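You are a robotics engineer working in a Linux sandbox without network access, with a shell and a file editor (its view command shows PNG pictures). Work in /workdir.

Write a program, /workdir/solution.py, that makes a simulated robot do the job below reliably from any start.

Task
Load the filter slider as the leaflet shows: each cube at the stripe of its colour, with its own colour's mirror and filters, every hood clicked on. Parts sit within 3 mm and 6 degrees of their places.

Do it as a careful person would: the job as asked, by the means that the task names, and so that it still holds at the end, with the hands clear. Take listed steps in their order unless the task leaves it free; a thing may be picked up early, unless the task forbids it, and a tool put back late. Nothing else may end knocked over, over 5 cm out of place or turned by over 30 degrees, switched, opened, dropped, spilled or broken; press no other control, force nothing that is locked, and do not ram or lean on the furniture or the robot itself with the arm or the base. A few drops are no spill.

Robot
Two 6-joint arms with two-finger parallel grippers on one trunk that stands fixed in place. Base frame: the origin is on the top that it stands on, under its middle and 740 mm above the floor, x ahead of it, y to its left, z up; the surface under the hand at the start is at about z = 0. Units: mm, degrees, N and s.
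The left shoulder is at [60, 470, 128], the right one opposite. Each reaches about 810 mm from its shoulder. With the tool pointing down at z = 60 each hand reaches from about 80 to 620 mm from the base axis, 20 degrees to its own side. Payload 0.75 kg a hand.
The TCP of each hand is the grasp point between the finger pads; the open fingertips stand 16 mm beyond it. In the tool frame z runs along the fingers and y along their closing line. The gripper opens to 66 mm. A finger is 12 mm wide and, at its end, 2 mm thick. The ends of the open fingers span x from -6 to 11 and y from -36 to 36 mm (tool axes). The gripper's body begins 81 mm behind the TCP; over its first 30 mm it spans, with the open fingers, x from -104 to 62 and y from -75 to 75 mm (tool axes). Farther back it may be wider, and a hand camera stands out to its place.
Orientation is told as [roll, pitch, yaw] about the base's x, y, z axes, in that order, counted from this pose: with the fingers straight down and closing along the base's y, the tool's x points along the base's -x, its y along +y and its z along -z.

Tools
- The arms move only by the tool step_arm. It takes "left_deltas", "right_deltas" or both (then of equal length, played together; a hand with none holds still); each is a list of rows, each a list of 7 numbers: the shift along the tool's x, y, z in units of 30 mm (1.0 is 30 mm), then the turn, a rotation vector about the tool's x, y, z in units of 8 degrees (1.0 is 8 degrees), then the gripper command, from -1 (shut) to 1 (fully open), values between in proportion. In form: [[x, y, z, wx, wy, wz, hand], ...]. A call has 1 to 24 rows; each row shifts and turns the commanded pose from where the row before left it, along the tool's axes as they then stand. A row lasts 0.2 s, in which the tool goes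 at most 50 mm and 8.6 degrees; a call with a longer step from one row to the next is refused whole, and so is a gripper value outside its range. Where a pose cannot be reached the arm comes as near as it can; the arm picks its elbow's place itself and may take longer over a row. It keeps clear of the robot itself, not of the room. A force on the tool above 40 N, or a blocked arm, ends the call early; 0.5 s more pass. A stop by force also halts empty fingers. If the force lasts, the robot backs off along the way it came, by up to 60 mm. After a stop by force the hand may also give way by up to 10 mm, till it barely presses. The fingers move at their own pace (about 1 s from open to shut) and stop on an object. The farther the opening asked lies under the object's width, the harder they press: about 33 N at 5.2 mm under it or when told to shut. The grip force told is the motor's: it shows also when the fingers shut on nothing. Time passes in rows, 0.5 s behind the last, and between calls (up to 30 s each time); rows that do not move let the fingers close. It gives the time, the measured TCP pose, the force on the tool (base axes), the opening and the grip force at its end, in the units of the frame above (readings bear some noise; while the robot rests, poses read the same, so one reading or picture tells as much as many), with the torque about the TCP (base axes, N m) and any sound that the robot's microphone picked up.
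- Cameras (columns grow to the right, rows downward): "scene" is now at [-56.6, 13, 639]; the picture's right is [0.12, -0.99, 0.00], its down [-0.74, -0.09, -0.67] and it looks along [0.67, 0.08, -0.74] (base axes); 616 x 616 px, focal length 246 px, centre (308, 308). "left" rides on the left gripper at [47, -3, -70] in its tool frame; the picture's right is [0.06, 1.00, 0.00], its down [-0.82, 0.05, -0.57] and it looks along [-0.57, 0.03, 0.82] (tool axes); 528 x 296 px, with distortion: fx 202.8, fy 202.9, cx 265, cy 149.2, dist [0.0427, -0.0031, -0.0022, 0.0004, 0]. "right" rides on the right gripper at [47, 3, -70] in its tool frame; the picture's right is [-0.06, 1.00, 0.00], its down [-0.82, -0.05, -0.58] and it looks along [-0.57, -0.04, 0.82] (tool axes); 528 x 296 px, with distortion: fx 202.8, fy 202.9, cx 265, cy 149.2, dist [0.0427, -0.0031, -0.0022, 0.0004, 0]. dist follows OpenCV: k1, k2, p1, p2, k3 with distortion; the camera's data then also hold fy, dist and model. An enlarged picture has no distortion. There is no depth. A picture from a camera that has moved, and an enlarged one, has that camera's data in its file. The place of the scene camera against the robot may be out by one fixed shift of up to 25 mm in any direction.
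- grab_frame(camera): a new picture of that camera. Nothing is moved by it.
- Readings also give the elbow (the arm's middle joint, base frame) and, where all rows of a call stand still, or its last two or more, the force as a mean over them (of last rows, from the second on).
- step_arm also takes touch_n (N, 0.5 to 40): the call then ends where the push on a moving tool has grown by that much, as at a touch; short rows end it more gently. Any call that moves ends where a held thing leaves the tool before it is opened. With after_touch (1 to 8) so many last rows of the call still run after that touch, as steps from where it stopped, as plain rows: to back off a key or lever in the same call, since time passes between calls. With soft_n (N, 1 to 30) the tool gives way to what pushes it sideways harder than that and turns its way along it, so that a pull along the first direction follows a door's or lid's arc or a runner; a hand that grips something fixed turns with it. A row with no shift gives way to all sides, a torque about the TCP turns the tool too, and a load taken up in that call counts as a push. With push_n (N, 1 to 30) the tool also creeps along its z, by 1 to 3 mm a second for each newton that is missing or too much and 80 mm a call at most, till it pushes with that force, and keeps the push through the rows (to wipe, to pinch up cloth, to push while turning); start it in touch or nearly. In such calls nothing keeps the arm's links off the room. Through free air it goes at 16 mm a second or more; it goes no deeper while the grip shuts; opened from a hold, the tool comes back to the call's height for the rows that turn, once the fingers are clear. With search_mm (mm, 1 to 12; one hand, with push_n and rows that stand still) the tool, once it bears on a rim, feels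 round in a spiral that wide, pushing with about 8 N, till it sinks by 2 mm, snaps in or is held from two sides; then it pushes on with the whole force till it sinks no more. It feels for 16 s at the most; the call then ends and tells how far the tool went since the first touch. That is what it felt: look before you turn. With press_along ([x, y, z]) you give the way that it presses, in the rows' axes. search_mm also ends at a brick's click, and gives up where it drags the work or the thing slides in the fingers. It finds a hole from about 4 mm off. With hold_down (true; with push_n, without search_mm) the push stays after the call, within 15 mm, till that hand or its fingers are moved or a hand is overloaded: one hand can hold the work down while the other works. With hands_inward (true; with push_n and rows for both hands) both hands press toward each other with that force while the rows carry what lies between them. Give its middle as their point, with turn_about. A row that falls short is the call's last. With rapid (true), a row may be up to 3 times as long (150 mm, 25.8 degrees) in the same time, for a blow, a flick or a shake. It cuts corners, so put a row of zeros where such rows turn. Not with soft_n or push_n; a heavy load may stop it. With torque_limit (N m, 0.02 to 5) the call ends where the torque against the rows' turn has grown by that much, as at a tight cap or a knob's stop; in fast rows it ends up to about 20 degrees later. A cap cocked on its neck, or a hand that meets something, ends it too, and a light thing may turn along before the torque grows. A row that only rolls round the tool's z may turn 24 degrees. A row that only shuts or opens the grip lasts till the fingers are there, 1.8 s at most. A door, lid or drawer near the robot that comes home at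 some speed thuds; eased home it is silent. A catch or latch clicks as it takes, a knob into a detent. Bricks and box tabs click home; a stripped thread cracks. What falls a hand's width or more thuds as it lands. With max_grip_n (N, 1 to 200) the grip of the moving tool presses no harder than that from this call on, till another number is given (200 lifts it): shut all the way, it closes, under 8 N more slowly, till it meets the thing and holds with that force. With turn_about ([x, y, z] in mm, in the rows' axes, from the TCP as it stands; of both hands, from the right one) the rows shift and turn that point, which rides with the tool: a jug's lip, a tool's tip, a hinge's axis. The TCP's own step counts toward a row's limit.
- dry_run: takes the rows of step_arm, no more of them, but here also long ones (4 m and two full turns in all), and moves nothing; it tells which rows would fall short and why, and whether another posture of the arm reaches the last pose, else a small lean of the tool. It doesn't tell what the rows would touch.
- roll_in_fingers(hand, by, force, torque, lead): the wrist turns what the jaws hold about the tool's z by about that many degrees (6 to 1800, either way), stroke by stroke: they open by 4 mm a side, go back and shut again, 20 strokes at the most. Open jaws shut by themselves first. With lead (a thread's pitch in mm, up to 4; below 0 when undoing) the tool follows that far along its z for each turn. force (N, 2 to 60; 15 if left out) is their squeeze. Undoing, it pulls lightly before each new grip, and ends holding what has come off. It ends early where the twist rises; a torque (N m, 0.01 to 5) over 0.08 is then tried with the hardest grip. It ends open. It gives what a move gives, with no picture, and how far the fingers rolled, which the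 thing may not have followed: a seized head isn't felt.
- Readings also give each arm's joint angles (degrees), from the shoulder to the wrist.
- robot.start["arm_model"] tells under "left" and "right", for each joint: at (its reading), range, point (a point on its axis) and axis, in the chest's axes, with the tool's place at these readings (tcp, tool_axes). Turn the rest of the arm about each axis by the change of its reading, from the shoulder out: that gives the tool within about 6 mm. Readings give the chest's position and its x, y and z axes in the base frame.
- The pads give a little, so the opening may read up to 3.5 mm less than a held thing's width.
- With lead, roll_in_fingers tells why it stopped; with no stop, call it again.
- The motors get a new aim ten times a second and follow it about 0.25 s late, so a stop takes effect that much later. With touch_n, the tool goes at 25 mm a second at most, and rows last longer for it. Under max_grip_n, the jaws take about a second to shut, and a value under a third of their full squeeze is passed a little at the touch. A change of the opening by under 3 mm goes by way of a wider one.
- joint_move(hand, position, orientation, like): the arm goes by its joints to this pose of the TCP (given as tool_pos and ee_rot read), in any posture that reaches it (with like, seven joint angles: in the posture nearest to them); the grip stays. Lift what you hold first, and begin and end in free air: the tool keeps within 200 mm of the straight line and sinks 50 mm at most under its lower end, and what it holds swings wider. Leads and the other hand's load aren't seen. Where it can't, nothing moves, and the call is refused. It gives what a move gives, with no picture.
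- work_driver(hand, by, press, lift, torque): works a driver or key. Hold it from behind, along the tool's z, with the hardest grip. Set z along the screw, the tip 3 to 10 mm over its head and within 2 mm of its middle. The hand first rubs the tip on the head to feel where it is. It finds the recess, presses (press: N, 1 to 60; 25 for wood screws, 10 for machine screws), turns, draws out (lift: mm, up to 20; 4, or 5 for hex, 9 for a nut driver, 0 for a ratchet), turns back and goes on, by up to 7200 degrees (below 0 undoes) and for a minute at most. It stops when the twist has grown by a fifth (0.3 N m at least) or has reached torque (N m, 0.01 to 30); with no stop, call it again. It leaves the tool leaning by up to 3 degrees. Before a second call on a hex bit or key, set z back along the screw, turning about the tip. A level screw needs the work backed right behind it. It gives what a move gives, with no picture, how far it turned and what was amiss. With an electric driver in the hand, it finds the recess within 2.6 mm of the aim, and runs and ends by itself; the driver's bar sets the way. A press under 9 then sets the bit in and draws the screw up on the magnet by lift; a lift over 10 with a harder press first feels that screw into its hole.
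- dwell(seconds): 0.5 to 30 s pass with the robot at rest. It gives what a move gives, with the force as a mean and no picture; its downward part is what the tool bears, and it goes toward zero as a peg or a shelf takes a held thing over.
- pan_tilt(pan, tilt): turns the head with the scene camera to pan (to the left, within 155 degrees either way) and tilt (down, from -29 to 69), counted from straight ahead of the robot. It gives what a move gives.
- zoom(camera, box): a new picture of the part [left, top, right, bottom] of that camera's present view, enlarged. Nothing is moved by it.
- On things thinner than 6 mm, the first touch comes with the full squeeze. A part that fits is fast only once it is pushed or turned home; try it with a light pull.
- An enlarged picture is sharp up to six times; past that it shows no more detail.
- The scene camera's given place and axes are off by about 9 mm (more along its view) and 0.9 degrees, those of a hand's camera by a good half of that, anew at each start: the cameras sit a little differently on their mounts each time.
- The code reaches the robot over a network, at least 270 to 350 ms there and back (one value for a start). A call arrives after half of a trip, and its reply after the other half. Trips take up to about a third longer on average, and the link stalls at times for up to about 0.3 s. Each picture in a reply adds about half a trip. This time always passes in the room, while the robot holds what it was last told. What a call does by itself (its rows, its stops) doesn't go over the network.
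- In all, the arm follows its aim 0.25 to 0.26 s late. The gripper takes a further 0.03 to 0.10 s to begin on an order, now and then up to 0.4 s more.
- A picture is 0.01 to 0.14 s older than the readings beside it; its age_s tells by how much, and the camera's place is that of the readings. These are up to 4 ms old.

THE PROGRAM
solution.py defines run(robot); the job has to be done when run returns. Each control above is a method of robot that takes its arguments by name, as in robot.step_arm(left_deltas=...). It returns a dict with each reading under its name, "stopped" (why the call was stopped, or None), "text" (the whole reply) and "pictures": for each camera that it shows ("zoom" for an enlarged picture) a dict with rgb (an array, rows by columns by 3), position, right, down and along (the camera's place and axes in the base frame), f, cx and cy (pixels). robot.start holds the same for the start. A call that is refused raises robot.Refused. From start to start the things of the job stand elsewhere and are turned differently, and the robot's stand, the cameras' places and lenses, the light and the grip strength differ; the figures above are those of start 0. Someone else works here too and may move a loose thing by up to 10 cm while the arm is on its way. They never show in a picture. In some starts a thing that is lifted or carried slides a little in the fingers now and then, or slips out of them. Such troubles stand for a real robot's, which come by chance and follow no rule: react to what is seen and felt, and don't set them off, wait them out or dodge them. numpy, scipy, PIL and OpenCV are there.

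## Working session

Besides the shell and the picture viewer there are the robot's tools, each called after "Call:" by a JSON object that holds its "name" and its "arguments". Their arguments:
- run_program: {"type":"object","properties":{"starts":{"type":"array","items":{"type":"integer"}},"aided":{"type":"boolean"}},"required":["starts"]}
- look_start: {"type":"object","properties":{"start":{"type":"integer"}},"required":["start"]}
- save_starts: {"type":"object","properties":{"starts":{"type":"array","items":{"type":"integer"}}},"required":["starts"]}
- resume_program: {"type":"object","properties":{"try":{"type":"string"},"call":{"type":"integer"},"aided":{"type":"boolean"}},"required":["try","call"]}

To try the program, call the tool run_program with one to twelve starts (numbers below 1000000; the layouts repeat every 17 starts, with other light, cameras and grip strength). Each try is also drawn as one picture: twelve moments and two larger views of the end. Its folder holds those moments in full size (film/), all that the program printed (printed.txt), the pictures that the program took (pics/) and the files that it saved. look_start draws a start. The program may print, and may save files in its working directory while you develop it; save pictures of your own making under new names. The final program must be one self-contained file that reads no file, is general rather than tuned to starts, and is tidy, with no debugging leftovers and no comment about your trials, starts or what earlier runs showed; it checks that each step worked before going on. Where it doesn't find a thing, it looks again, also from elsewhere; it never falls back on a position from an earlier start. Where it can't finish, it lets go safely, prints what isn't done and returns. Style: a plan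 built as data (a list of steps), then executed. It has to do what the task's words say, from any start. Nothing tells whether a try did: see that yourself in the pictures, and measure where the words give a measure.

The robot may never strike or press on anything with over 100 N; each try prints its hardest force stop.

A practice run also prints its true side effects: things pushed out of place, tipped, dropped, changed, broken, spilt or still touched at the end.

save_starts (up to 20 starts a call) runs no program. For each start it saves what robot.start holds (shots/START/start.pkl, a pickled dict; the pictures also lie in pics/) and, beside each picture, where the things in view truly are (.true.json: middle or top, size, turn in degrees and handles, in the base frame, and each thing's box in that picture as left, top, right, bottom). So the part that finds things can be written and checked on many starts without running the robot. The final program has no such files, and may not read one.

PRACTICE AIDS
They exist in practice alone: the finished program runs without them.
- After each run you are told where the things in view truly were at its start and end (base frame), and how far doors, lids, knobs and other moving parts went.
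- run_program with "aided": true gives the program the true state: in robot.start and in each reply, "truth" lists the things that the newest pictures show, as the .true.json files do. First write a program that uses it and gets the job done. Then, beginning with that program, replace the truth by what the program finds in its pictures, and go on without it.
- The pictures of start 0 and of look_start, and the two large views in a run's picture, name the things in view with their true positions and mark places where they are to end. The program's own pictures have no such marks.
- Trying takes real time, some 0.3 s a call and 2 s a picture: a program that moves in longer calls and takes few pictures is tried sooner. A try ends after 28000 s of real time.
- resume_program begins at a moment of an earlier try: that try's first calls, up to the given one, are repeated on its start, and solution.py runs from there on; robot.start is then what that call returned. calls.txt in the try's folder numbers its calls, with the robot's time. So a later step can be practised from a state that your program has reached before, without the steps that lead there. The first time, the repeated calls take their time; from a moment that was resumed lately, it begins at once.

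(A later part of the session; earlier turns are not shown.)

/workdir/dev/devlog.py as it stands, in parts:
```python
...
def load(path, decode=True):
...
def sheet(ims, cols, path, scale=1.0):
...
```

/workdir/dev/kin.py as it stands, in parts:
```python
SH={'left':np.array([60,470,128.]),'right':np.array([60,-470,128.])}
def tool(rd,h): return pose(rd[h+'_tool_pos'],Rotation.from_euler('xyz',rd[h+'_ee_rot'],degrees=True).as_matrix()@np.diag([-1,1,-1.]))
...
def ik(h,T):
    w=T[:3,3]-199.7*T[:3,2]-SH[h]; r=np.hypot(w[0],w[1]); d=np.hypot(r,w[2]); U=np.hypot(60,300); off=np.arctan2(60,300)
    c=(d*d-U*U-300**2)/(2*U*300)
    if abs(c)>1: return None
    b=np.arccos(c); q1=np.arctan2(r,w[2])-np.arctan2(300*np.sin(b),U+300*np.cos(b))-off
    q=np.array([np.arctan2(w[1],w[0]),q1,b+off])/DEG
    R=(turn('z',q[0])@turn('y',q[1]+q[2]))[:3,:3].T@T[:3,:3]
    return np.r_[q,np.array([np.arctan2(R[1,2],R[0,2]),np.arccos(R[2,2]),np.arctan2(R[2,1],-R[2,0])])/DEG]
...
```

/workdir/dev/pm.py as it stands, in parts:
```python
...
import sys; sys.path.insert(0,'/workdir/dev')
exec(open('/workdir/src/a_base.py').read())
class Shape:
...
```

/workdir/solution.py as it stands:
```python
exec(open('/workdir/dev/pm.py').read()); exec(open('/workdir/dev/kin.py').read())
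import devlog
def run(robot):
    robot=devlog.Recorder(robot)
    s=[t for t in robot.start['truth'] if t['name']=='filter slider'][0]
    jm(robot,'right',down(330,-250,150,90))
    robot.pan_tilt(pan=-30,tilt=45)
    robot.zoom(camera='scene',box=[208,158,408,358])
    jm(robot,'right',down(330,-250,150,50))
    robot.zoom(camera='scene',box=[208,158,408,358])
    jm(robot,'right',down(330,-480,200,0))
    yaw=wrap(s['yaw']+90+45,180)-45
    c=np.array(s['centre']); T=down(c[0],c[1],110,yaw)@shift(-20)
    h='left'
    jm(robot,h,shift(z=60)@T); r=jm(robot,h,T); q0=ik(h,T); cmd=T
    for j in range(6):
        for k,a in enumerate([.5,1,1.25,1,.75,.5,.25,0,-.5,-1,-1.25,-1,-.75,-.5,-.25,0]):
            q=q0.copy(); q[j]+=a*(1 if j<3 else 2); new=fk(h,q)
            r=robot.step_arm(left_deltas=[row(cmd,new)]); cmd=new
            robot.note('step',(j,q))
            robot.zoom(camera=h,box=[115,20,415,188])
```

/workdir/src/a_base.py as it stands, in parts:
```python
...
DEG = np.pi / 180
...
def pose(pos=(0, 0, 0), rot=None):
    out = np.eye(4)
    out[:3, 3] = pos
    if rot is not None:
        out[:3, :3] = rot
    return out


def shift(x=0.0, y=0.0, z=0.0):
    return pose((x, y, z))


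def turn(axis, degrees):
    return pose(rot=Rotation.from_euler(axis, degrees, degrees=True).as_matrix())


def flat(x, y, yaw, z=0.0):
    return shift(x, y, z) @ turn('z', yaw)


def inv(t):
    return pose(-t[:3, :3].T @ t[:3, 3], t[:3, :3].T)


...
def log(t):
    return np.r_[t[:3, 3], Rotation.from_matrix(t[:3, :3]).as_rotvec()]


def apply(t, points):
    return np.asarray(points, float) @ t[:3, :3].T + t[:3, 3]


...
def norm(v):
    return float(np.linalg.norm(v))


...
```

```bash
cd /workdir; python -c "
import sys; sys.path.insert(0,'dev'); import devlog,cv2,glob
fs=sorted(glob.glob('runs/004_start6/pics/*_zoom.png'))
ims=[cv2.imread(f)[...,::-1] for f in fs]
print(len(ims),[i.shape for i in ims][:3])
devlog.sheet(ims[:16],3,'tmp/a.png')
"; cat runs/004_start6/solution.py; cat tmp/fing2.py; cat tmp/meas2.py
```

```text
30 [(296, 528, 3), (296, 528, 3), (296, 528, 3)]
import sys; sys.path.insert(0,'/workdir/dev')
import numpy as np, devlog
from scipy.spatial.transform import Rotation as Ro
def run(robot):
    robot=devlog.Recorder(robot)
    def view(h,p,yaw,D,pitch=0,box=None,tag=''):
        R=Ro.from_euler('xyz',[0,pitch,yaw],degrees=True).as_matrix()@np.diag([-1,1,-1.])
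        # the point lies 12 degrees above the optical axis
        a=np.radians(35-12)
        tcp=np.array(p)-R@(np.array([47,0,-70])+D*np.array([-np.sin(a),0,np.cos(a)]))
        try:
            r=robot.joint_move(hand=h,position=tcp.tolist(),orientation=[0,pitch,yaw])
        except robot.Refused as e:
            print('refused',h,p,yaw,e); return
        robot.dwell(seconds=0.5)
        robot.note('view',(tag,h,p,yaw,D,pitch))
        robot.grab_frame(camera=h)
        w=box or 240
        robot.zoom(camera=h,box=[265-w/2,max(0,106-w*0.28),265+w/2,max(0,106-w*0.28)+w*0.56])
    for yaw,pitch in [(0,0),(60,0),(120,0),(-50,0),(-110,0),(30,-25),(-40,-25),(90,-25)]:
        view('right',[253,-207,25],yaw,190,pitch,tag='cube')
    for yaw,pitch in [(0,0),(50,0),(-50,0),(60,-25)]:
        view('right',[338,-81,25],yaw,190,pitch,tag='hood')
    robot.joint_move(hand='right',position=[380,-470,200],orientation=[0,0,0])
    robot.joint_move(hand='left',position=[200,400,200],orientation=[0,0,0])
    for p,yaw,pitch,D,b in [([190,166,10],0,0,260,330),([190,166,10],-90,0,260,330),([190,166,10],-180,0,260,330),([190,166,10],-45,0,260,330),([190,100,10],0,0,190,240),([190,100,10],-90,0,190,240),([190,50,10],-60,-20,190,240),([190,255,10],-150,0,190,240)]:
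        view('left',p,yaw,D,pitch,b,tag='slider')
    for p,yaw,pitch,D,b in [([254,423,30],0,0,280,330),([254,423,30],-90,0,280,330),([254,423,30],170,0,280,330),([299,361,35],0,-25,180,110),([302,421,35],0,-25,180,110),([305,481,35],0,-25,180,110),([206,425,35],170,-25,180,110),([209,485,35],170,-25,180,110),([203,365,35],170,-25,180,110),([206,425,35],-90,0,180,110),([209,485,35],90,0,180,110),([203,365,35],-90,0,180,110)]:
        view('left',p,yaw,D,pitch,b,tag='rack')
src=open('tmp/fing.py').read(); exec(src[:src.index('for s in D:')]); exec(src[src.index('def finger('):src.index('p=dict(')])
p=dict(ax=9.55,ay=-.08,az=13.86,bx=-.41,bz=13.96,oy=1.8,fx=-.366,fy=.102,ox=.181,os=.491)
keys=list(p); cams=[(s,h) for s in D for h in D[s]]
T={}
for c in cams:
    pic,g=D[c[0]][c[1]][1]; best=None
    for dz in (-12,-8,-4,0,4,8,12):
        b=Body(finger(p,g),shift(z=dz),spread(4,4,4,.7,.7,.7)); locate([pic],b,[b],16,[0],1.2,3)
        if best is None or b.found>best.found: best=b
    T[c]=best.pose
for it in range(10):
    n=len(keys); N=np.zeros((n+48,n+48)); g_=np.zeros(n+48); N[:n,:n]+=np.eye(n)*.01; res=[]
    for j,c in enumerate(cams):
        sl=slice(n+6*j,n+6*j+6); eye=D[c[0]][c[1]][1][0].eye
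        # prior on the camera's own error
        A=np.zeros((6,6)); f=lambda x: log(inv(eye)@inv(T[c]@exp(x))@eye); r0=f(np.zeros(6))
        for k in range(6): A[:,k]=(f(np.eye(6)[k]*1e-4)-r0)/1e-4
        W=np.diag(spread(3,3,3,.35,.35,.35)**-2.); N[sl,sl]+=A.T@W@A; g_[sl]-=A.T@W@r0
        for i in (1,3,5):
            pic,g=D[c[0]][c[1]][i]; sh=finger(p,g); b=Body(sh,T[c])
            Dd=[(finger(dict(p,**{k:p[k]+.001}),g).points-sh.points)/.001 for k in keys]
            ii,l,uv,nn,side=edge_samples(pic,b,[b]); off,tr=seek_edges(pic,uv,nn,side,10 if it<4 else 3)
            pull=np.c_[nn,-(nn*l[:,:2]).sum(1)/l[:,2]]*(pic.f/l[:,2:]); F=pull@(inv(pic.eye)@b.pose)[:3,:3]
            J=np.zeros((len(ii),n+48)); J[:,:n]=np.column_stack([(F*d[ii]).sum(1) for d in Dd]); J[:,sl]=np.c_[F,np.cross(sh.points[ii],F)]
            w=tr/(1+(off/(5 if it<4 else 1))**2)**2*.3; N+=J.T@(J*w[:,None]); g_+=J.T@(w*off); res+=list(off)
    d=np.linalg.solve(N,g_)
    for k,x in zip(keys,d): p[k]+=x
    for j,c in enumerate(cams): T[c]=T[c]@exp(d[n+6*j:n+6*j+6])
print({k:round(float(v),3) for k,v in p.items()},np.median(np.abs(res)))
for c in cams:
    eye=D[c[0]][c[1]][1][0].eye; e=log(inv(eye)@inv(T[c])@eye); print(c,e[:3],e[3:]/DEG,(inv(T[c])@eye)[:3,3])
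ims=[]
for c in cams[:4]:
  for i in (1,5):
    pic,g=D[c[0]][c[1]][i]; ims.append(draw(pic,[Body(finger(p,g),T[c])],1))
devlog.sheet(ims,2,'tmp/a.png')
src=open('tmp/meas.py').read(); exec(src[:src.index("P=dict(cube")])
src=open('tmp/kin.py').read(); exec(src[src.index("SH="):src.index("if __name__")])
x=np.array([1.06,-0.63,0.48,-2.62,-0.16,2.48,1.26,-2.87,-2.57,-0.16,0.19,0.2])
def rack(p):
    id_[0]='rack'; s=Shape(3); b=rect(p['L'],p['W']); s.solid(b,0,p['H']); s.ring(b,p['H']); s.posts(b,0,p['H']); s.ring(b,0,weight=.3); return s.done()
pr=dict(L=180,W=132,H=18); po=dict(tw=16,h=30,ttm=5,ttn=6,ttw=6)
T=[('m',206,425),('n',251,363),('w',254,423),('m',299,361),('n',209,485),('w',305,481),('m',257,483),('n',302,421),('w',203,365)]
WT=dict(m=(34,5),n=(22,6),w=(29,6)); G=flat(254,423,-93)
ims=[];VR=[];VO={k:[] for k in WT}
for d,rd,z in V:
    if d[0]!='rack': continue
    pic=Picture(z); h='left'; q=qs(rd,h); tl=tool(rd,h)@inv(fk(h,q))@fk(h,q+x[:6]); pic.eye=tl@inv(tool(rd,h))@pic.told@exp(x[6:12]*[1,1,1,DEG,DEG,DEG])
    root=Body(None,G,spread(3,3,3,1,1,1)); f=Body(fingers(),tl,matched=False)
    r=Body(rack(pr),np.eye(4),parent=root)
    os_=[Body(optic(po,*WT[k],k),shift(*(np.round(apply(inv(G),(x_,y,0))[:2]/(60,48))*(60,48)),5),spread(.2,.2,.1,.3,.3,.3),root) for k,x_,y in T]
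    fit([pic],[root,r,f]+os_,(5,4,3,2,1,.6,.5))
    print(d[2:],['%.2f'%o.share for o in os_ if o.seen>20],log(inv(G)@root.pose)[:3]); ims.append(draw(pic,[r,f]+os_,1.5))
    if d[4]>200: VR.append((pic,[root,r,f]+os_,r))
    else:
        for (k,x_,y),o in zip(T,os_):
            if (x_,y)==tuple(d[2][:2]): VO[k].append((pic,[root,r,f]+os_,o))
bundle(rack,pr,['L','W'],VR)
for k in VO: bundle(lambda p:optic(p,*WT[k],k),dict(po),['tw','h','tt'+k],VO[k])
devlog.sheet([ims[i] for i in (0,2,3,6,7,9)],2,'tmp/a.png')
```

View /workdir/tmp/a.png

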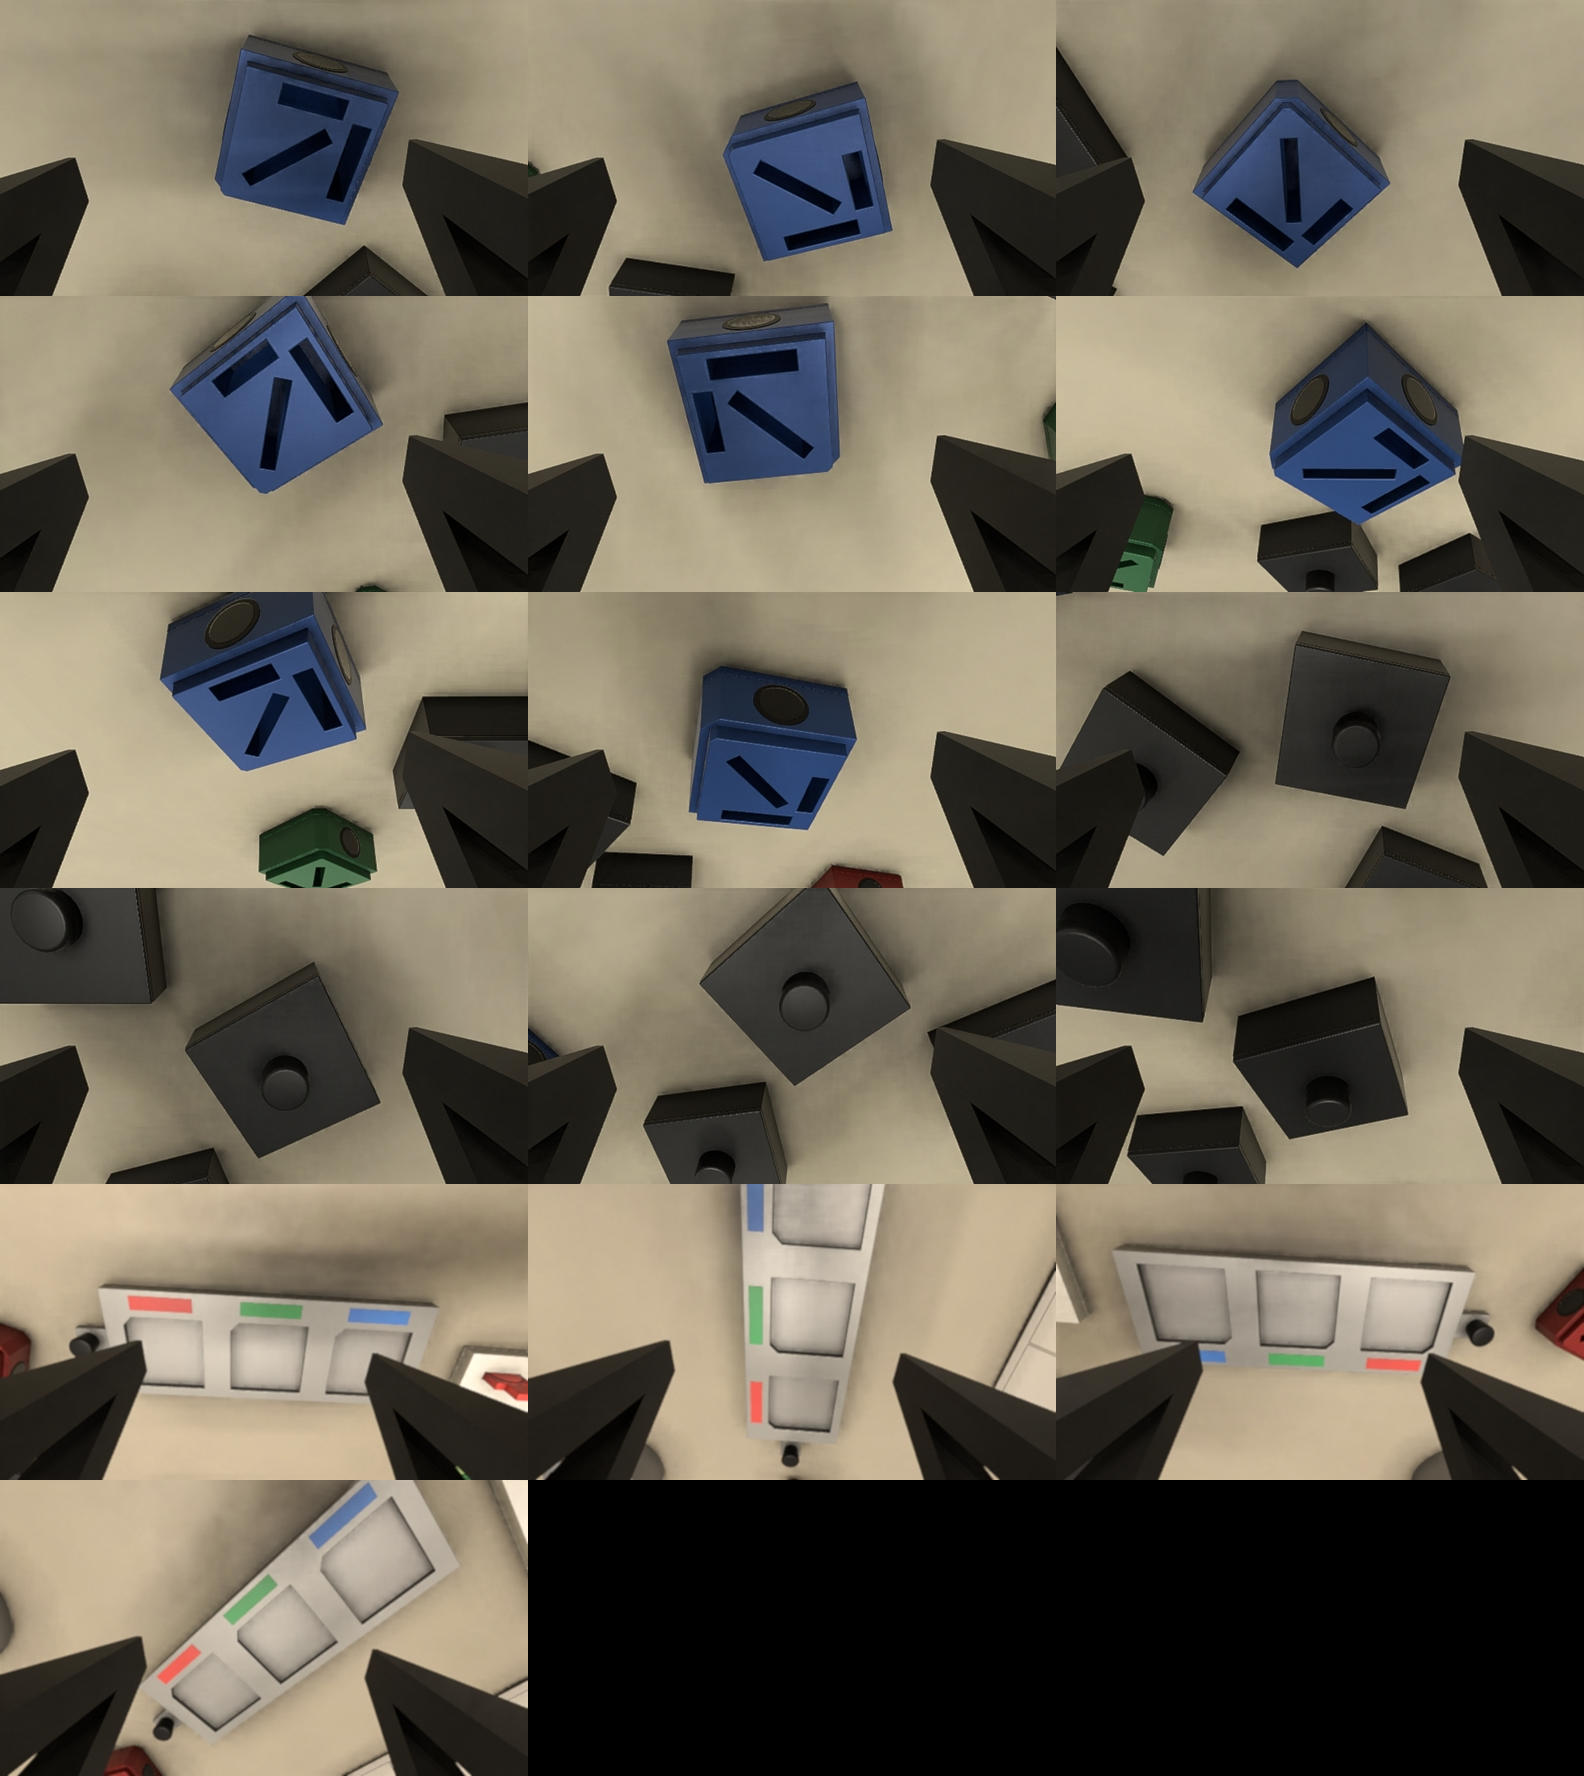

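```bash
cd /workdir; cat > tmp/reach.py <<'E'
exec(open('/workdir/dev/pm.py').read()); exec(open('/workdir/dev/kin.py').read()); import json,devlog
np.set_printoptions(precision=0,suppress=True,linewidth=200)
for s in range(17):
    th=json.load(open(f'shots/{s}/pics/000_scene.true.json'))['things']
    sl=[t for t in th if t['name']=='filter slider'][0]; S=flat(*sl['centre'][:2],sl['yaw'])@shift(-13)
    P=apply(S,[(78,5.9,0),(0,5.9,0),(-78,5.9,0)])
    d=lambda p,h:np.hypot(*(np.array(p)[:2]-SH[h][:2]))
    g=lambda n,h:np.array(sorted(d(t['centre'],h) for t in th if t['name']==n))
    print(s,S[:2,3],sl['yaw'],'L',np.array([d(p,'left') for p in P]),'R',np.array([d(p,'right') for p in P]),'cubesR',g('filter cube','right'),'hoodsR',g('light hood','right'))
L=devlog.load('runs/006_start6/log.pkl',False)
for n,k,r in L[8:12]:
    if n=='step_arm': print({a:b for a,b in r.items() if a!='pictures'}); break
E
python tmp/reach.py
```

```text
0 [286. 102.] 126.0 L [354. 432. 509.] R [656. 610. 572.] cubesR [289. 323. 472.] hoodsR [515. 540. 570.]
1 [253. 129.] 176.0 L [360. 397. 444.] R [610. 624. 647.] cubesR [203. 345. 466.] hoodsR [319. 458. 539.]
2 [265.   0.] -178.0 L [495. 518. 551.] R [479. 508. 546.] cubesR [160. 267. 324.] hoodsR [351. 371. 454.]
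3 [216.  20.] -60.0 L [552. 475. 398.] R [470. 519. 574.] cubesR [184. 246. 315.] hoodsR [361. 462. 474.]
4 [151. 102.] 99.0 L [301. 378. 456.] R [652. 578. 504.] cubesR [182. 380. 399.] hoodsR [440. 466. 551.]
5 [354. 120.] -90.0 L [523. 461. 405.] R [593. 662. 732.] cubesR [266. 349. 445.] hoodsR [496. 573. 600.]
6 [190. 179.] -91.0 L [393. 321. 254.] R [587. 663. 740.] cubesR [326. 376. 451.] hoodsR [419. 478. 558.]
7 [210. 129.] -94.0 L [445. 375. 309.] R [542. 618. 695.] cubesR [163. 322. 576.] hoodsR [379. 515. 529.]
8 [276. -14.] 18.0 L [538. 524. 522.] R [565. 509. 459.] cubesR [198. 216. 291.] hoodsR [396. 445. 605.]
9 [292.  80.] -1.0 L [495. 449. 412.] R [636. 603. 578.] cubesR [270. 323. 555.] hoodsR [454. 472. 477.]
10 [312. -19.] 84.0 L [483. 547. 614.] R [587. 514. 443.] cubesR [232. 286. 411.] hoodsR [349. 356. 386.]
11 [182.  19.] -96.0 L [543. 470. 398.] R [428. 505. 582.] cubesR [155. 240. 270.] hoodsR [378. 447. 452.]
12 [291.  72.] 117.0 L [382. 459. 537.] R [638. 585. 538.] cubesR [223. 377. 397.] hoodsR [390. 439. 563.]
13 [316. 130.] -81.0 L [498. 429. 362.] R [591. 655. 722.] cubesR [186. 434. 448.] hoodsR [393. 536. 653.]
14 [297.  16.] -78.0 L [589. 514. 440.] R [486. 544. 607.] cubesR [160. 277. 304.] hoodsR [376. 398. 506.]
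15 [301.  11.] -170.0 L [506. 524. 552.] R [490. 533. 584.] cubesR [314. 356. 410.] hoodsR [247. 484. 509.]
16 [261.  63.] -91.0 L [527. 457. 390.] R [499. 572. 645.] cubesR [244. 338. 396.] hoodsR [337. 485. 526.]
{'stopped': None, 'text': "time: 12.4\nleft_tool_pos: [211.1, 167.9, 107.9]\nleft_ee_rot: [0.4, 0.1, -0.6]\nleft_force: [-1.0, 0.7, 3.5]\nleft_moment: [0.21, 0.16, 0.05]\nleft_finger_gap: 66.1\nleft_grasp_force: 0.0\nleft_joint angles: [63.4, 0.9, 0.0, 112.6, 0.0, 67.0, 62.8]\nleft_elbow: [90.4, 412.4, 430.6]\nright_tool_pos: [331.1, -479.7, 195.1]\nright_ee_rot: [0.0, 1.1, 0.3]\nright_force: [6.1, 0.4, 0.0]\nright_moment: [-0.13, -0.16, 0.04]\nright_finger_gap: 66.2\nright_grasp_force: 0.0\nright_joint angles: [-2.0, -15.4, 0.0, 112.8, 0.0, 83.8, -2.4]\nright_elbow: [37.9, -467.5, 431.5]\nleft joints allow a turn about the tool's z of: [230.0, -110.0]\nchest position: [0.1, 0.1, 128.0]\nchest axes: [[1.0, 0.0, 0.0], [0.0, 1.0, 0.0], [0.0, 0.0, 1.0]]\nhead pan, tilt: [-29.9, 44.9]", 'time': 12.4, 'left_tool_pos': [211.1, 167.9, 107.9], 'left_ee_rot': [0.4, 0.1, -0.6], 'left_force': [-1.0, 0.7, 3.5], 'left_moment': [0.21, 0.16, 0.05], 'left_finger_gap': 66.1, 'left_grasp_force': 0.0, 'left_joint angles': [63.4, 0.9, 0.0, 112.6, 0.0, 67.0, 62.8], 'left_elbow': [90.4, 412.4, 430.6], 'right_tool_pos': [331.1, -479.7, 195.1], 'right_ee_rot': [0.0, 1.1, 0.3], 'right_force': [6.1, 0.4, 0.0], 'right_moment': [-0.13, -0.16, 0.04], 'right_finger_gap': 66.2, 'right_grasp_force': 0.0, 'right_joint angles': [-2.0, -15.4, 0.0, 112.8, 0.0, 83.8, -2.4], 'right_elbow': [37.9, -467.5, 431.5], "left joints allow a turn about the tool's z of": [230.0, -110.0], 'chest position': [0.1, 0.1, 128.0], 'chest axes': [[1.0, 0.0, 0.0], [0.0, 1.0, 0.0], [0.0, 0.0, 1.0]], 'head pan, tilt':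 [-29.9, 44.9], 'truth': [{'name': 'filter slider', 'centre': [190.0, 166.0, 13.0], 'size': [266.0, 84.0, 26.0], 'yaw': -91.0, 'tilt': 0, 'foot_top_z': [0.0, 26.0]}, {'name': 'filter cube', 'centre': [253.0, -207.0, 18.0], 'size': [56.0, 56.0, 36.0], 'yaw': -16.0, 'tilt': 0, 'foot_top_z': [0.0, 36.0]}, {'name': 'mirror', 'centre': [206.0, 425.0, 27.0], 'size': [34.0, 5.0, 44.0], 'yaw': -93.0, 'tilt': 0, 'foot_top_z': [5.0, 49.0]}, {'name': 'narrow filter', 'centre': [251.0, 363.0, 27.0], 'size': [22.0, 6.0, 44.0], 'yaw': -93.0, 'tilt': 0, 'foot_top_z': [5.0, 49.0]}, {'name': 'wide filter', 'centre': [254.0, 423.0, 27.0], 'size': [29.0, 6.0, 44.0], 'yaw': -93.0, 'tilt': 0, 'foot_top_z': [5.0, 49.0]}, {'name': 'filter cube', 'centre': [389.0, -288.0, 18.0], 'size': [56.0, 56.0, 36.0], 'yaw': -176.0, 'tilt': 0, 'foot_top_z': [0.0, 36.0]}, {'name': 'mirror', 'centre': [299.0, 361.0, 27.0], 'size': [34.0, 5.0, 44.0], 'yaw': -93.0, 'tilt': 0, 'foot_top_z': [5.0, 49.0]}, {'name': 'narrow filter', 'centre': [209.0, 485.0, 27.0], 'size': [22.0, 6.0, 44.0], 'yaw': -93.0, 'tilt': 0, 'foot_top_z': [5.0, 49.0]}, {'name': 'wide filter', 'centre': [305.0, 481.0, 27.0], 'size': [29.0, 6.0, 44.0], 'yaw': -93.0, 'tilt': 0, 'foot_top_z': [5.0, 49.0]}, {'name': 'filter cube', 'centre': [201.0, -42.0, 18.0], 'size': [56.0, 56.0, 36.0], 'yaw': 157.0, 'tilt': 0, 'foot_top_z': [0.0, 36.0]}, {'name': 'mirror', 'centre': [257.0, 483.0, 27.0], 'size': [34.0, 5.0, 44.0], 'yaw': -93.0, 'tilt': 0, 'foot_top_z': [5.0, 49.0]}, {'name': 'narrow filter', 'centre': [302.0, 421.0, 27.0], 'size': [22.0, 6.0, 44.0], 'yaw': -93.0, 'tilt': 0, 'foot_top_z': [5.0, 49.0]}, {'name': 'wide filter', 'centre': [203.0, 365.0, 27.0], 'size': [29.0, 6.0, 44.0], 'yaw': -93.0, 'tilt': 0, 'foot_top_z': [5.0, 49.0]}, {'name':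 'light hood', 'centre': [338.0, -81.0, 19.0], 'size': [56.0, 56.0, 37.0], 'yaw': 77.0, 'tilt': 0, 'foot_top_z': [0.0, 37.0]}, {'name': 'light hood', 'centre': [432.0, -54.0, 19.0], 'size': [56.0, 56.0, 37.0], 'yaw': -25.0, 'tilt': 0, 'foot_top_z': [0.0, 37.0]}, {'name': 'light hood', 'centre': [356.0, -173.0, 19.0], 'size': [56.0, 56.0, 37.0], 'yaw': 48.0, 'tilt': 0, 'foot_top_z': [0.0, 37.0]}]}
```

```bash
cd /workdir; python - <<'E'
s=open('src/a_base.py').read()
s=s.replace('''    return pose(rot=Rotation.from_euler(axis, degrees, degrees=True).as_matrix())
''','''    i, j = {'x': (1, 2), 'y': (2, 0), 'z': (0, 1)}[axis]
    out = np.eye(4)
    out[i, i] = out[j, j] = np.cos(degrees * DEG)
    out[j, i] = np.sin(degrees * DEG)
    out[i, j] = -out[j, i]
    return out
''')
open('src/a_base.py','w').write(s)
E
cat > src/b_shapes.py <<'E'
# ---------------------------------------------------------------- shapes

class Shape:
    """Edge points to be matched in pictures, and the convex solids that hide what lies behind them."""

    def __init__(self, step=1.5):
        self.step = step
        self.points, self.tangents, self.darker = (np.zeros((0, 3)) for _ in range(3))
        self.weights = np.zeros(0)
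        self.solids = []

    def extend(self, points, tangents, darker, weights):
        self.points = np.r_[self.points, points]
        self.tangents = np.r_[self.tangents, np.broadcast_to(tangents, points.shape)]
        self.darker = np.r_[self.darker, np.broadcast_to(darker, points.shape)]
        self.weights = np.r_[self.weights, np.broadcast_to(weights, len(points))]

    def line(self, a, b, darker=(0, 0, 0), weight=1.0):
        a, b = np.array(a, float), np.array(b, float)
        length = norm(b - a)
        count = max(1, int((length - 1.5) / self.step))
        along = 0.75 + (np.arange(count) + 0.5) / count * (length - 1.5)
        self.extend(a + np.outer(along, b - a) / length, (b - a) / length, darker, weight)

    def ring(self, outline, z, dark=False, weight=1.0):
        corners = lifted(outline, z)
        for a, b in zip(corners, np.roll(corners, -1, 0)):
            self.line(a, b, np.cross((0, 0, 1), b - a) / norm(b - a) * dark, weight)

    def solid(self, corners):
        self.solids.append(np.unique(ConvexHull(corners).equations.round(6), axis=0))

    def block(self, outline, low, high, foot=0.3, posts=1.0):
        self.solid(np.r_[lifted(outline, low), lifted(outline, high)])
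        self.ring(outline, high)
        if foot:
            self.ring(outline, low, weight=foot)
        for corner in outline if posts else ():
            self.line((*corner, low), (*corner, high), weight=posts)

    def add(self, other, where):
        rot = where[:3, :3].T
        self.extend(apply(where, other.points), other.tangents @ rot, other.darker @ rot, other.weights)
        self.solids += [planes @ inv(where) for planes in other.solids]


def lifted(outline, z):
    return np.c_[outline, np.full(len(outline), float(z))]


def rectangle(length, width, where=np.eye(4)):
    return apply(where, np.array([(-1, -1, 0), (1, -1, 0), (1, 1, 0), (-1, 1, 0)]) * (length, width, 0) / 2)[:, :2]


def keyed(width, cut, where=np.eye(4)):
    """A square with one corner cut off."""
    h = width / 2
    return apply(where, lifted([(-h, -h), (h - cut, -h), (h, cut - h), (h, h), (-h, h)], 0))[:, :2]


def circle(radius, x=0.0, y=0.0):
    angles = np.arange(16) * np.pi / 8
    return radius * np.c_[np.cos(angles), np.sin(angles)] + (x, y)


COLOURS = ('red', 'green', 'blue')
OPTICS = {'mirror': (34, 5), 'narrow filter': (22, 6), 'wide filter': (29, 6)}
SLIDER_TOP, CUBE_SHOULDER, CUBE_TOP, HOOD_TOP, KNOB_TOP, OPTIC_SHOULDER, OPTIC_TOP = 14, 30, 36, 24.5, 37, 29, 44
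POCKETS = [shift(x, 5.9, 6) for x in (78, 0, -78)]
STRIPES = [shift(x, -33.15, SLIDER_TOP + 0.9) for x in (78, 0, -78)]
SLOTS = {'mirror': flat(3.54, -3.54, -45, 6), 'narrow filter': flat(-18.8, 0, 90, 6),
         'wide filter': flat(0, 18.8, 0, 6)}
HOOD_SEAT = shift(z=CUBE_SHOULDER)
RACK_PLACES = [shift(x, y, 5) for y in (-48, 0, 48) for x in (-60, 0, 60)]


def cube_shape():
    shape = Shape()
    shape.block(keyed(56, 6), 2, CUBE_SHOULDER)
    shape.block(keyed(49.2, 2), CUBE_SHOULDER, CUBE_TOP, posts=0)
    for kind, (width, thickness) in OPTICS.items():
        shape.ring(rectangle(width + 1, thickness + 1, SLOTS[kind]), CUBE_TOP, dark=True)
    return shape


def hood_shape():
    shape = Shape()
    shape.block(rectangle(56, 56), 0, HOOD_TOP, foot=0)
    shape.ring(rectangle(56, 56), 0, dark=True)
    shape.solid(np.r_[lifted(circle(8), HOOD_TOP), lifted(circle(8), KNOB_TOP)])
    shape.ring(circle(8), KNOB_TOP - 1, weight=0.5)
    return shape


def slider_shape():
    shape = Shape(2.5)
    shape.block(rectangle(240, 84), 0, SLIDER_TOP)
    shape.solid(np.r_[lifted(circle(11, 135), 0), lifted(circle(11, 135), 26)])
    for pocket, stripe in zip(POCKETS, STRIPES):
        shape.ring(keyed(57.5, 6.5, pocket), SLIDER_TOP, dark=True)
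        shape.ring(rectangle(44, 10, stripe), stripe[2, 3])
    return shape


def rack_shape():
    shape = Shape(4.0)
    shape.block(rectangle(182, 134), 0, 18)
    return shape


def optic_shape(width, thickness):
    shape = Shape(1.0)
    shape.block(rectangle(width, thickness), 0, OPTIC_SHOULDER, foot=1.0)
    shape.block(rectangle(16, thickness), OPTIC_SHOULDER, OPTIC_TOP, foot=0)
    return shape


def finger_section(up, gap, side):
    """The corners of a finger `up` mm behind its end, in the frame of the fingertips."""
    near = 5 + 0.224 * up + max(0.0, 0.7 * (up - 56))
    return [(x, side * (gap / 2 + y), -up) for x in (-5 - 0.365 * up, near) for y in (0.1 * up, 1.9 + 0.46 * up)]


def finger_shape(gap):
    shape = Shape(1.0)
    for side in (1, -1):
        for low, high in ((0, 56), (56, 74)):
            shape.solid(finger_section(low, gap, side) + finger_section(high, gap, side))
        near, far = np.array([4.97, side * (gap / 2 - 0.09), 0]), np.array([-4.97, side * (gap / 2 - 0.09), 0.14])
        outer = near + (0, 1.91 * side, 0)
        shape.line(near, far, (0, side, 0))
        shape.line(far, far + 40 * np.array([-0.365, 0.101 * side, -1]), (0, side, 0))
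        shape.line(outer, outer + 22 * np.array([0.19, 0.464 * side, -1]), (-1, 0, 0))
    return shape


SHAPES = {'slider': slider_shape(), 'rack': rack_shape(), 'cube': cube_shape(), 'hood': hood_shape(),
          **{kind: optic_shape(*size) for kind, size in OPTICS.items()}}
E
python - <<'E'
import sys; sys.path.insert(0,'/workdir/dev')
exec(open('/workdir/dev/pm.py').read()); exec(open('/workdir/dev/kin.py').read()); import devlog
np.set_printoptions(precision=2,suppress=True,linewidth=200)
import glob
for f in sorted(glob.glob('/workdir/runs/00[3456]*/log.pkl')):
    for n,k,r in devlog.load(f,False):
        if n=='joint_move' and isinstance(r,dict):
            h=k['hand']; c=pose(k['position'],Rotation.from_euler('xyz',k['orientation'],degrees=True).as_matrix()@np.diag([-1,1,-1.]))
            a,b=ik(h,c),ik(h,tool(r,h))
            if a is not None and b is not None and '004' in f: print(h[0],b.round(0),a-b,tool(r,h)[:3,3]-c[:3,3])
E
```

```text
r [ 58.  -5. 116.   0.  70.  58.] [ 0.12 -1.31  0.12 -0.13 -0.31  0.07] [-0.06 -0.5  -6.5 ]
r [ 53.  -7. 118.  -0.  70.  -6.] [-0.28 -1.14 -0.09  0.17 -0.16 -0.34] [-1.38 -0.31 -6.4 ]
r [ 49.  -5. 116.   0.  70. -71.] [-0.2  -0.26 -0.75 -0.02  0.06 -0.19] [-3.32 -2.11 -5.1 ]
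r [ 58.  -2. 112.   0.  70. 108.] [ 0.28 -0.19 -0.78 -0.19  0.08  0.34] [-1.19 -3.77 -4.9 ]
r [ 55.   2. 108.   0.  71. 165.] [-0.07 -0.07 -0.83 -0.01  0.17  0.23] [-2.52 -2.8  -4.5 ]
r [ 72. -24. 142. -23.  46.  56.] [ 0.12 -0.67 -0.18 -0.01 -0.12 -0.48] [ 0.07 -1.89 -4.16]
r [ 78.   7. 109. -22.  78. 125.] [ 0.25 -0.01 -0.88 -0.26  0.35  0.23] [-0.33 -4.06 -4.16]
r [ 30. -18. 138.  27.  52. -76.] [-0.21 -0.87 -0.12  0.23 -0.13 -0.06] [-1.9  -0.48 -4.96]
r [57. 22. 79.  0. 79. 57.] [ 0.19 -0.4  -0.64 -0.35  0.1   0.36] [-1.06 -2.3  -6.5 ]
r [55. 22. 82. -0. 79.  5.] [-0.25 -1.9   0.01  0.02 -0.22 -0.15] [ -2.09   0.37 -14.9 ]
r [ 57.  27.  72.   0.  82. 107.] [ 0.23 -0.43 -0.67 -0.04 -0.04  0.53] [-0.09 -3.47 -7.1 ]
r [ 52.   1. 118.   6.  38. -12.] [-0.1  -1.37 -0.07  0.1  -0.27 -0.27] [ -1.59  -1.13 -10.56]
r [  0.  -6. 104.   0.  83.  -0.] [-0.12 -1.21 -0.88 -0.1   0.39  0.09] [ -0.9   1.  -11.3]
l [-26. -39. 129.   0.  90. -26.] [-0.29 -0.24 -0.04 -0.   -0.16 -0.29] [ 0.   0.9 -0.9]
l [-76.  -8. 109.   0.  80. -76.] [-0.15 -0.01 -0.99 -0.05 -0.01 -0.15] [-0.11  4.6  -5.13]
l [-63. -13. 114.   0.  80.  27.] [ 0.15 -1.02 -0.   -0.1  -0.05  0.27] [ 0.   -0.79 -5.03]
l [-59.   0. 100.   0.  81. 121.] [ 0.14 -0.13 -0.9  -0.12  0.05  0.46] [-2.29  2.9  -5.43]
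l [-71. -13. 114.   0.  80. -25.] [-0.23 -1.02 -0.01 -0.02 -0.09 -0.53] [ 1.3  -0.1  -5.03]
l [-74.   8. 102.  -0.  71. -74.] [-0.21 -0.25 -0.74  0.   -0.47 -0.42] [-0.16  5.8  -5.2 ]
l [-69.   6. 106.   0.  69.  21.] [ 0.15 -1.31 -0.23 -0.13  0.09  0.2 ] [-1.    1.06 -9.5 ]
l [-78.  -1. 120.   9.  43. -23.] [-0.17 -1.27 -0.03  0.29 -0.2  -0.15] [ 0.14  1.76 -8.85]
l [-53. -15. 129.   0.  67.  97.] [ 0.1  -0.94  0.04 -0.09  0.21  0.33] [ 0.31 -0.62 -4.  ]
l [-20. -42. 128.   0.  95. -20.] [ 0.47 -0.42 -0.81 -0.07  0.25  0.06] [-1.2  -0.5  -5.24]
l [  4. -32. 122.   0.  91.  94.] [ 0.28  0.12 -1.03 -0.07 -0.09  0.28] [-4.   -1.   -4.94]
l [-49. -37. 149.  23.  55. -61.] [-0.14 -0.6   0.01  0.19 -0.37 -0.23] [-0.81  1.4  -2.47]
l [-27. -47. 153.  14.  53. -34.] [ 0.06 -0.63  0.12 -0.05 -0.43  0.08] [-0.81  0.6  -1.77]
l [  6. -50. 154.  -3.  51.   8.] [ 0.19 -0.28 -0.09 -0.41 -0.29  0.32] [-1.51  0.3  -1.97]
l [  -2.   -6.  125.    3.   87. -173.] [-0.04 -0.19 -0.68 -0.01  0.37 -0.26] [-2.75  0.29 -3.37]
l [-24.  -2. 120.  -6.  87. 167.] [-0.25 -0.19 -0.75 -0.13  0.18  0.13] [-2.65  2.79 -3.47]
l [ -8. -39. 142.   0.  77.  82.] [-0.14 -0.45  0.05 -0.02 -0.21 -0.43] [-0.4   0.47 -0.89]
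l [ -3. -39. 143.  -0.  77. -93.] [-0.25 -0.04 -0.31  0.13 -0.24 -0.48] [-2.3   0.33 -1.69]
l [-29. -35. 141.  -0.  75.  60.] [-0.25 -0.1  -0.76  0.02 -0.17  0.35] [-3.4   2.67 -4.09]
```

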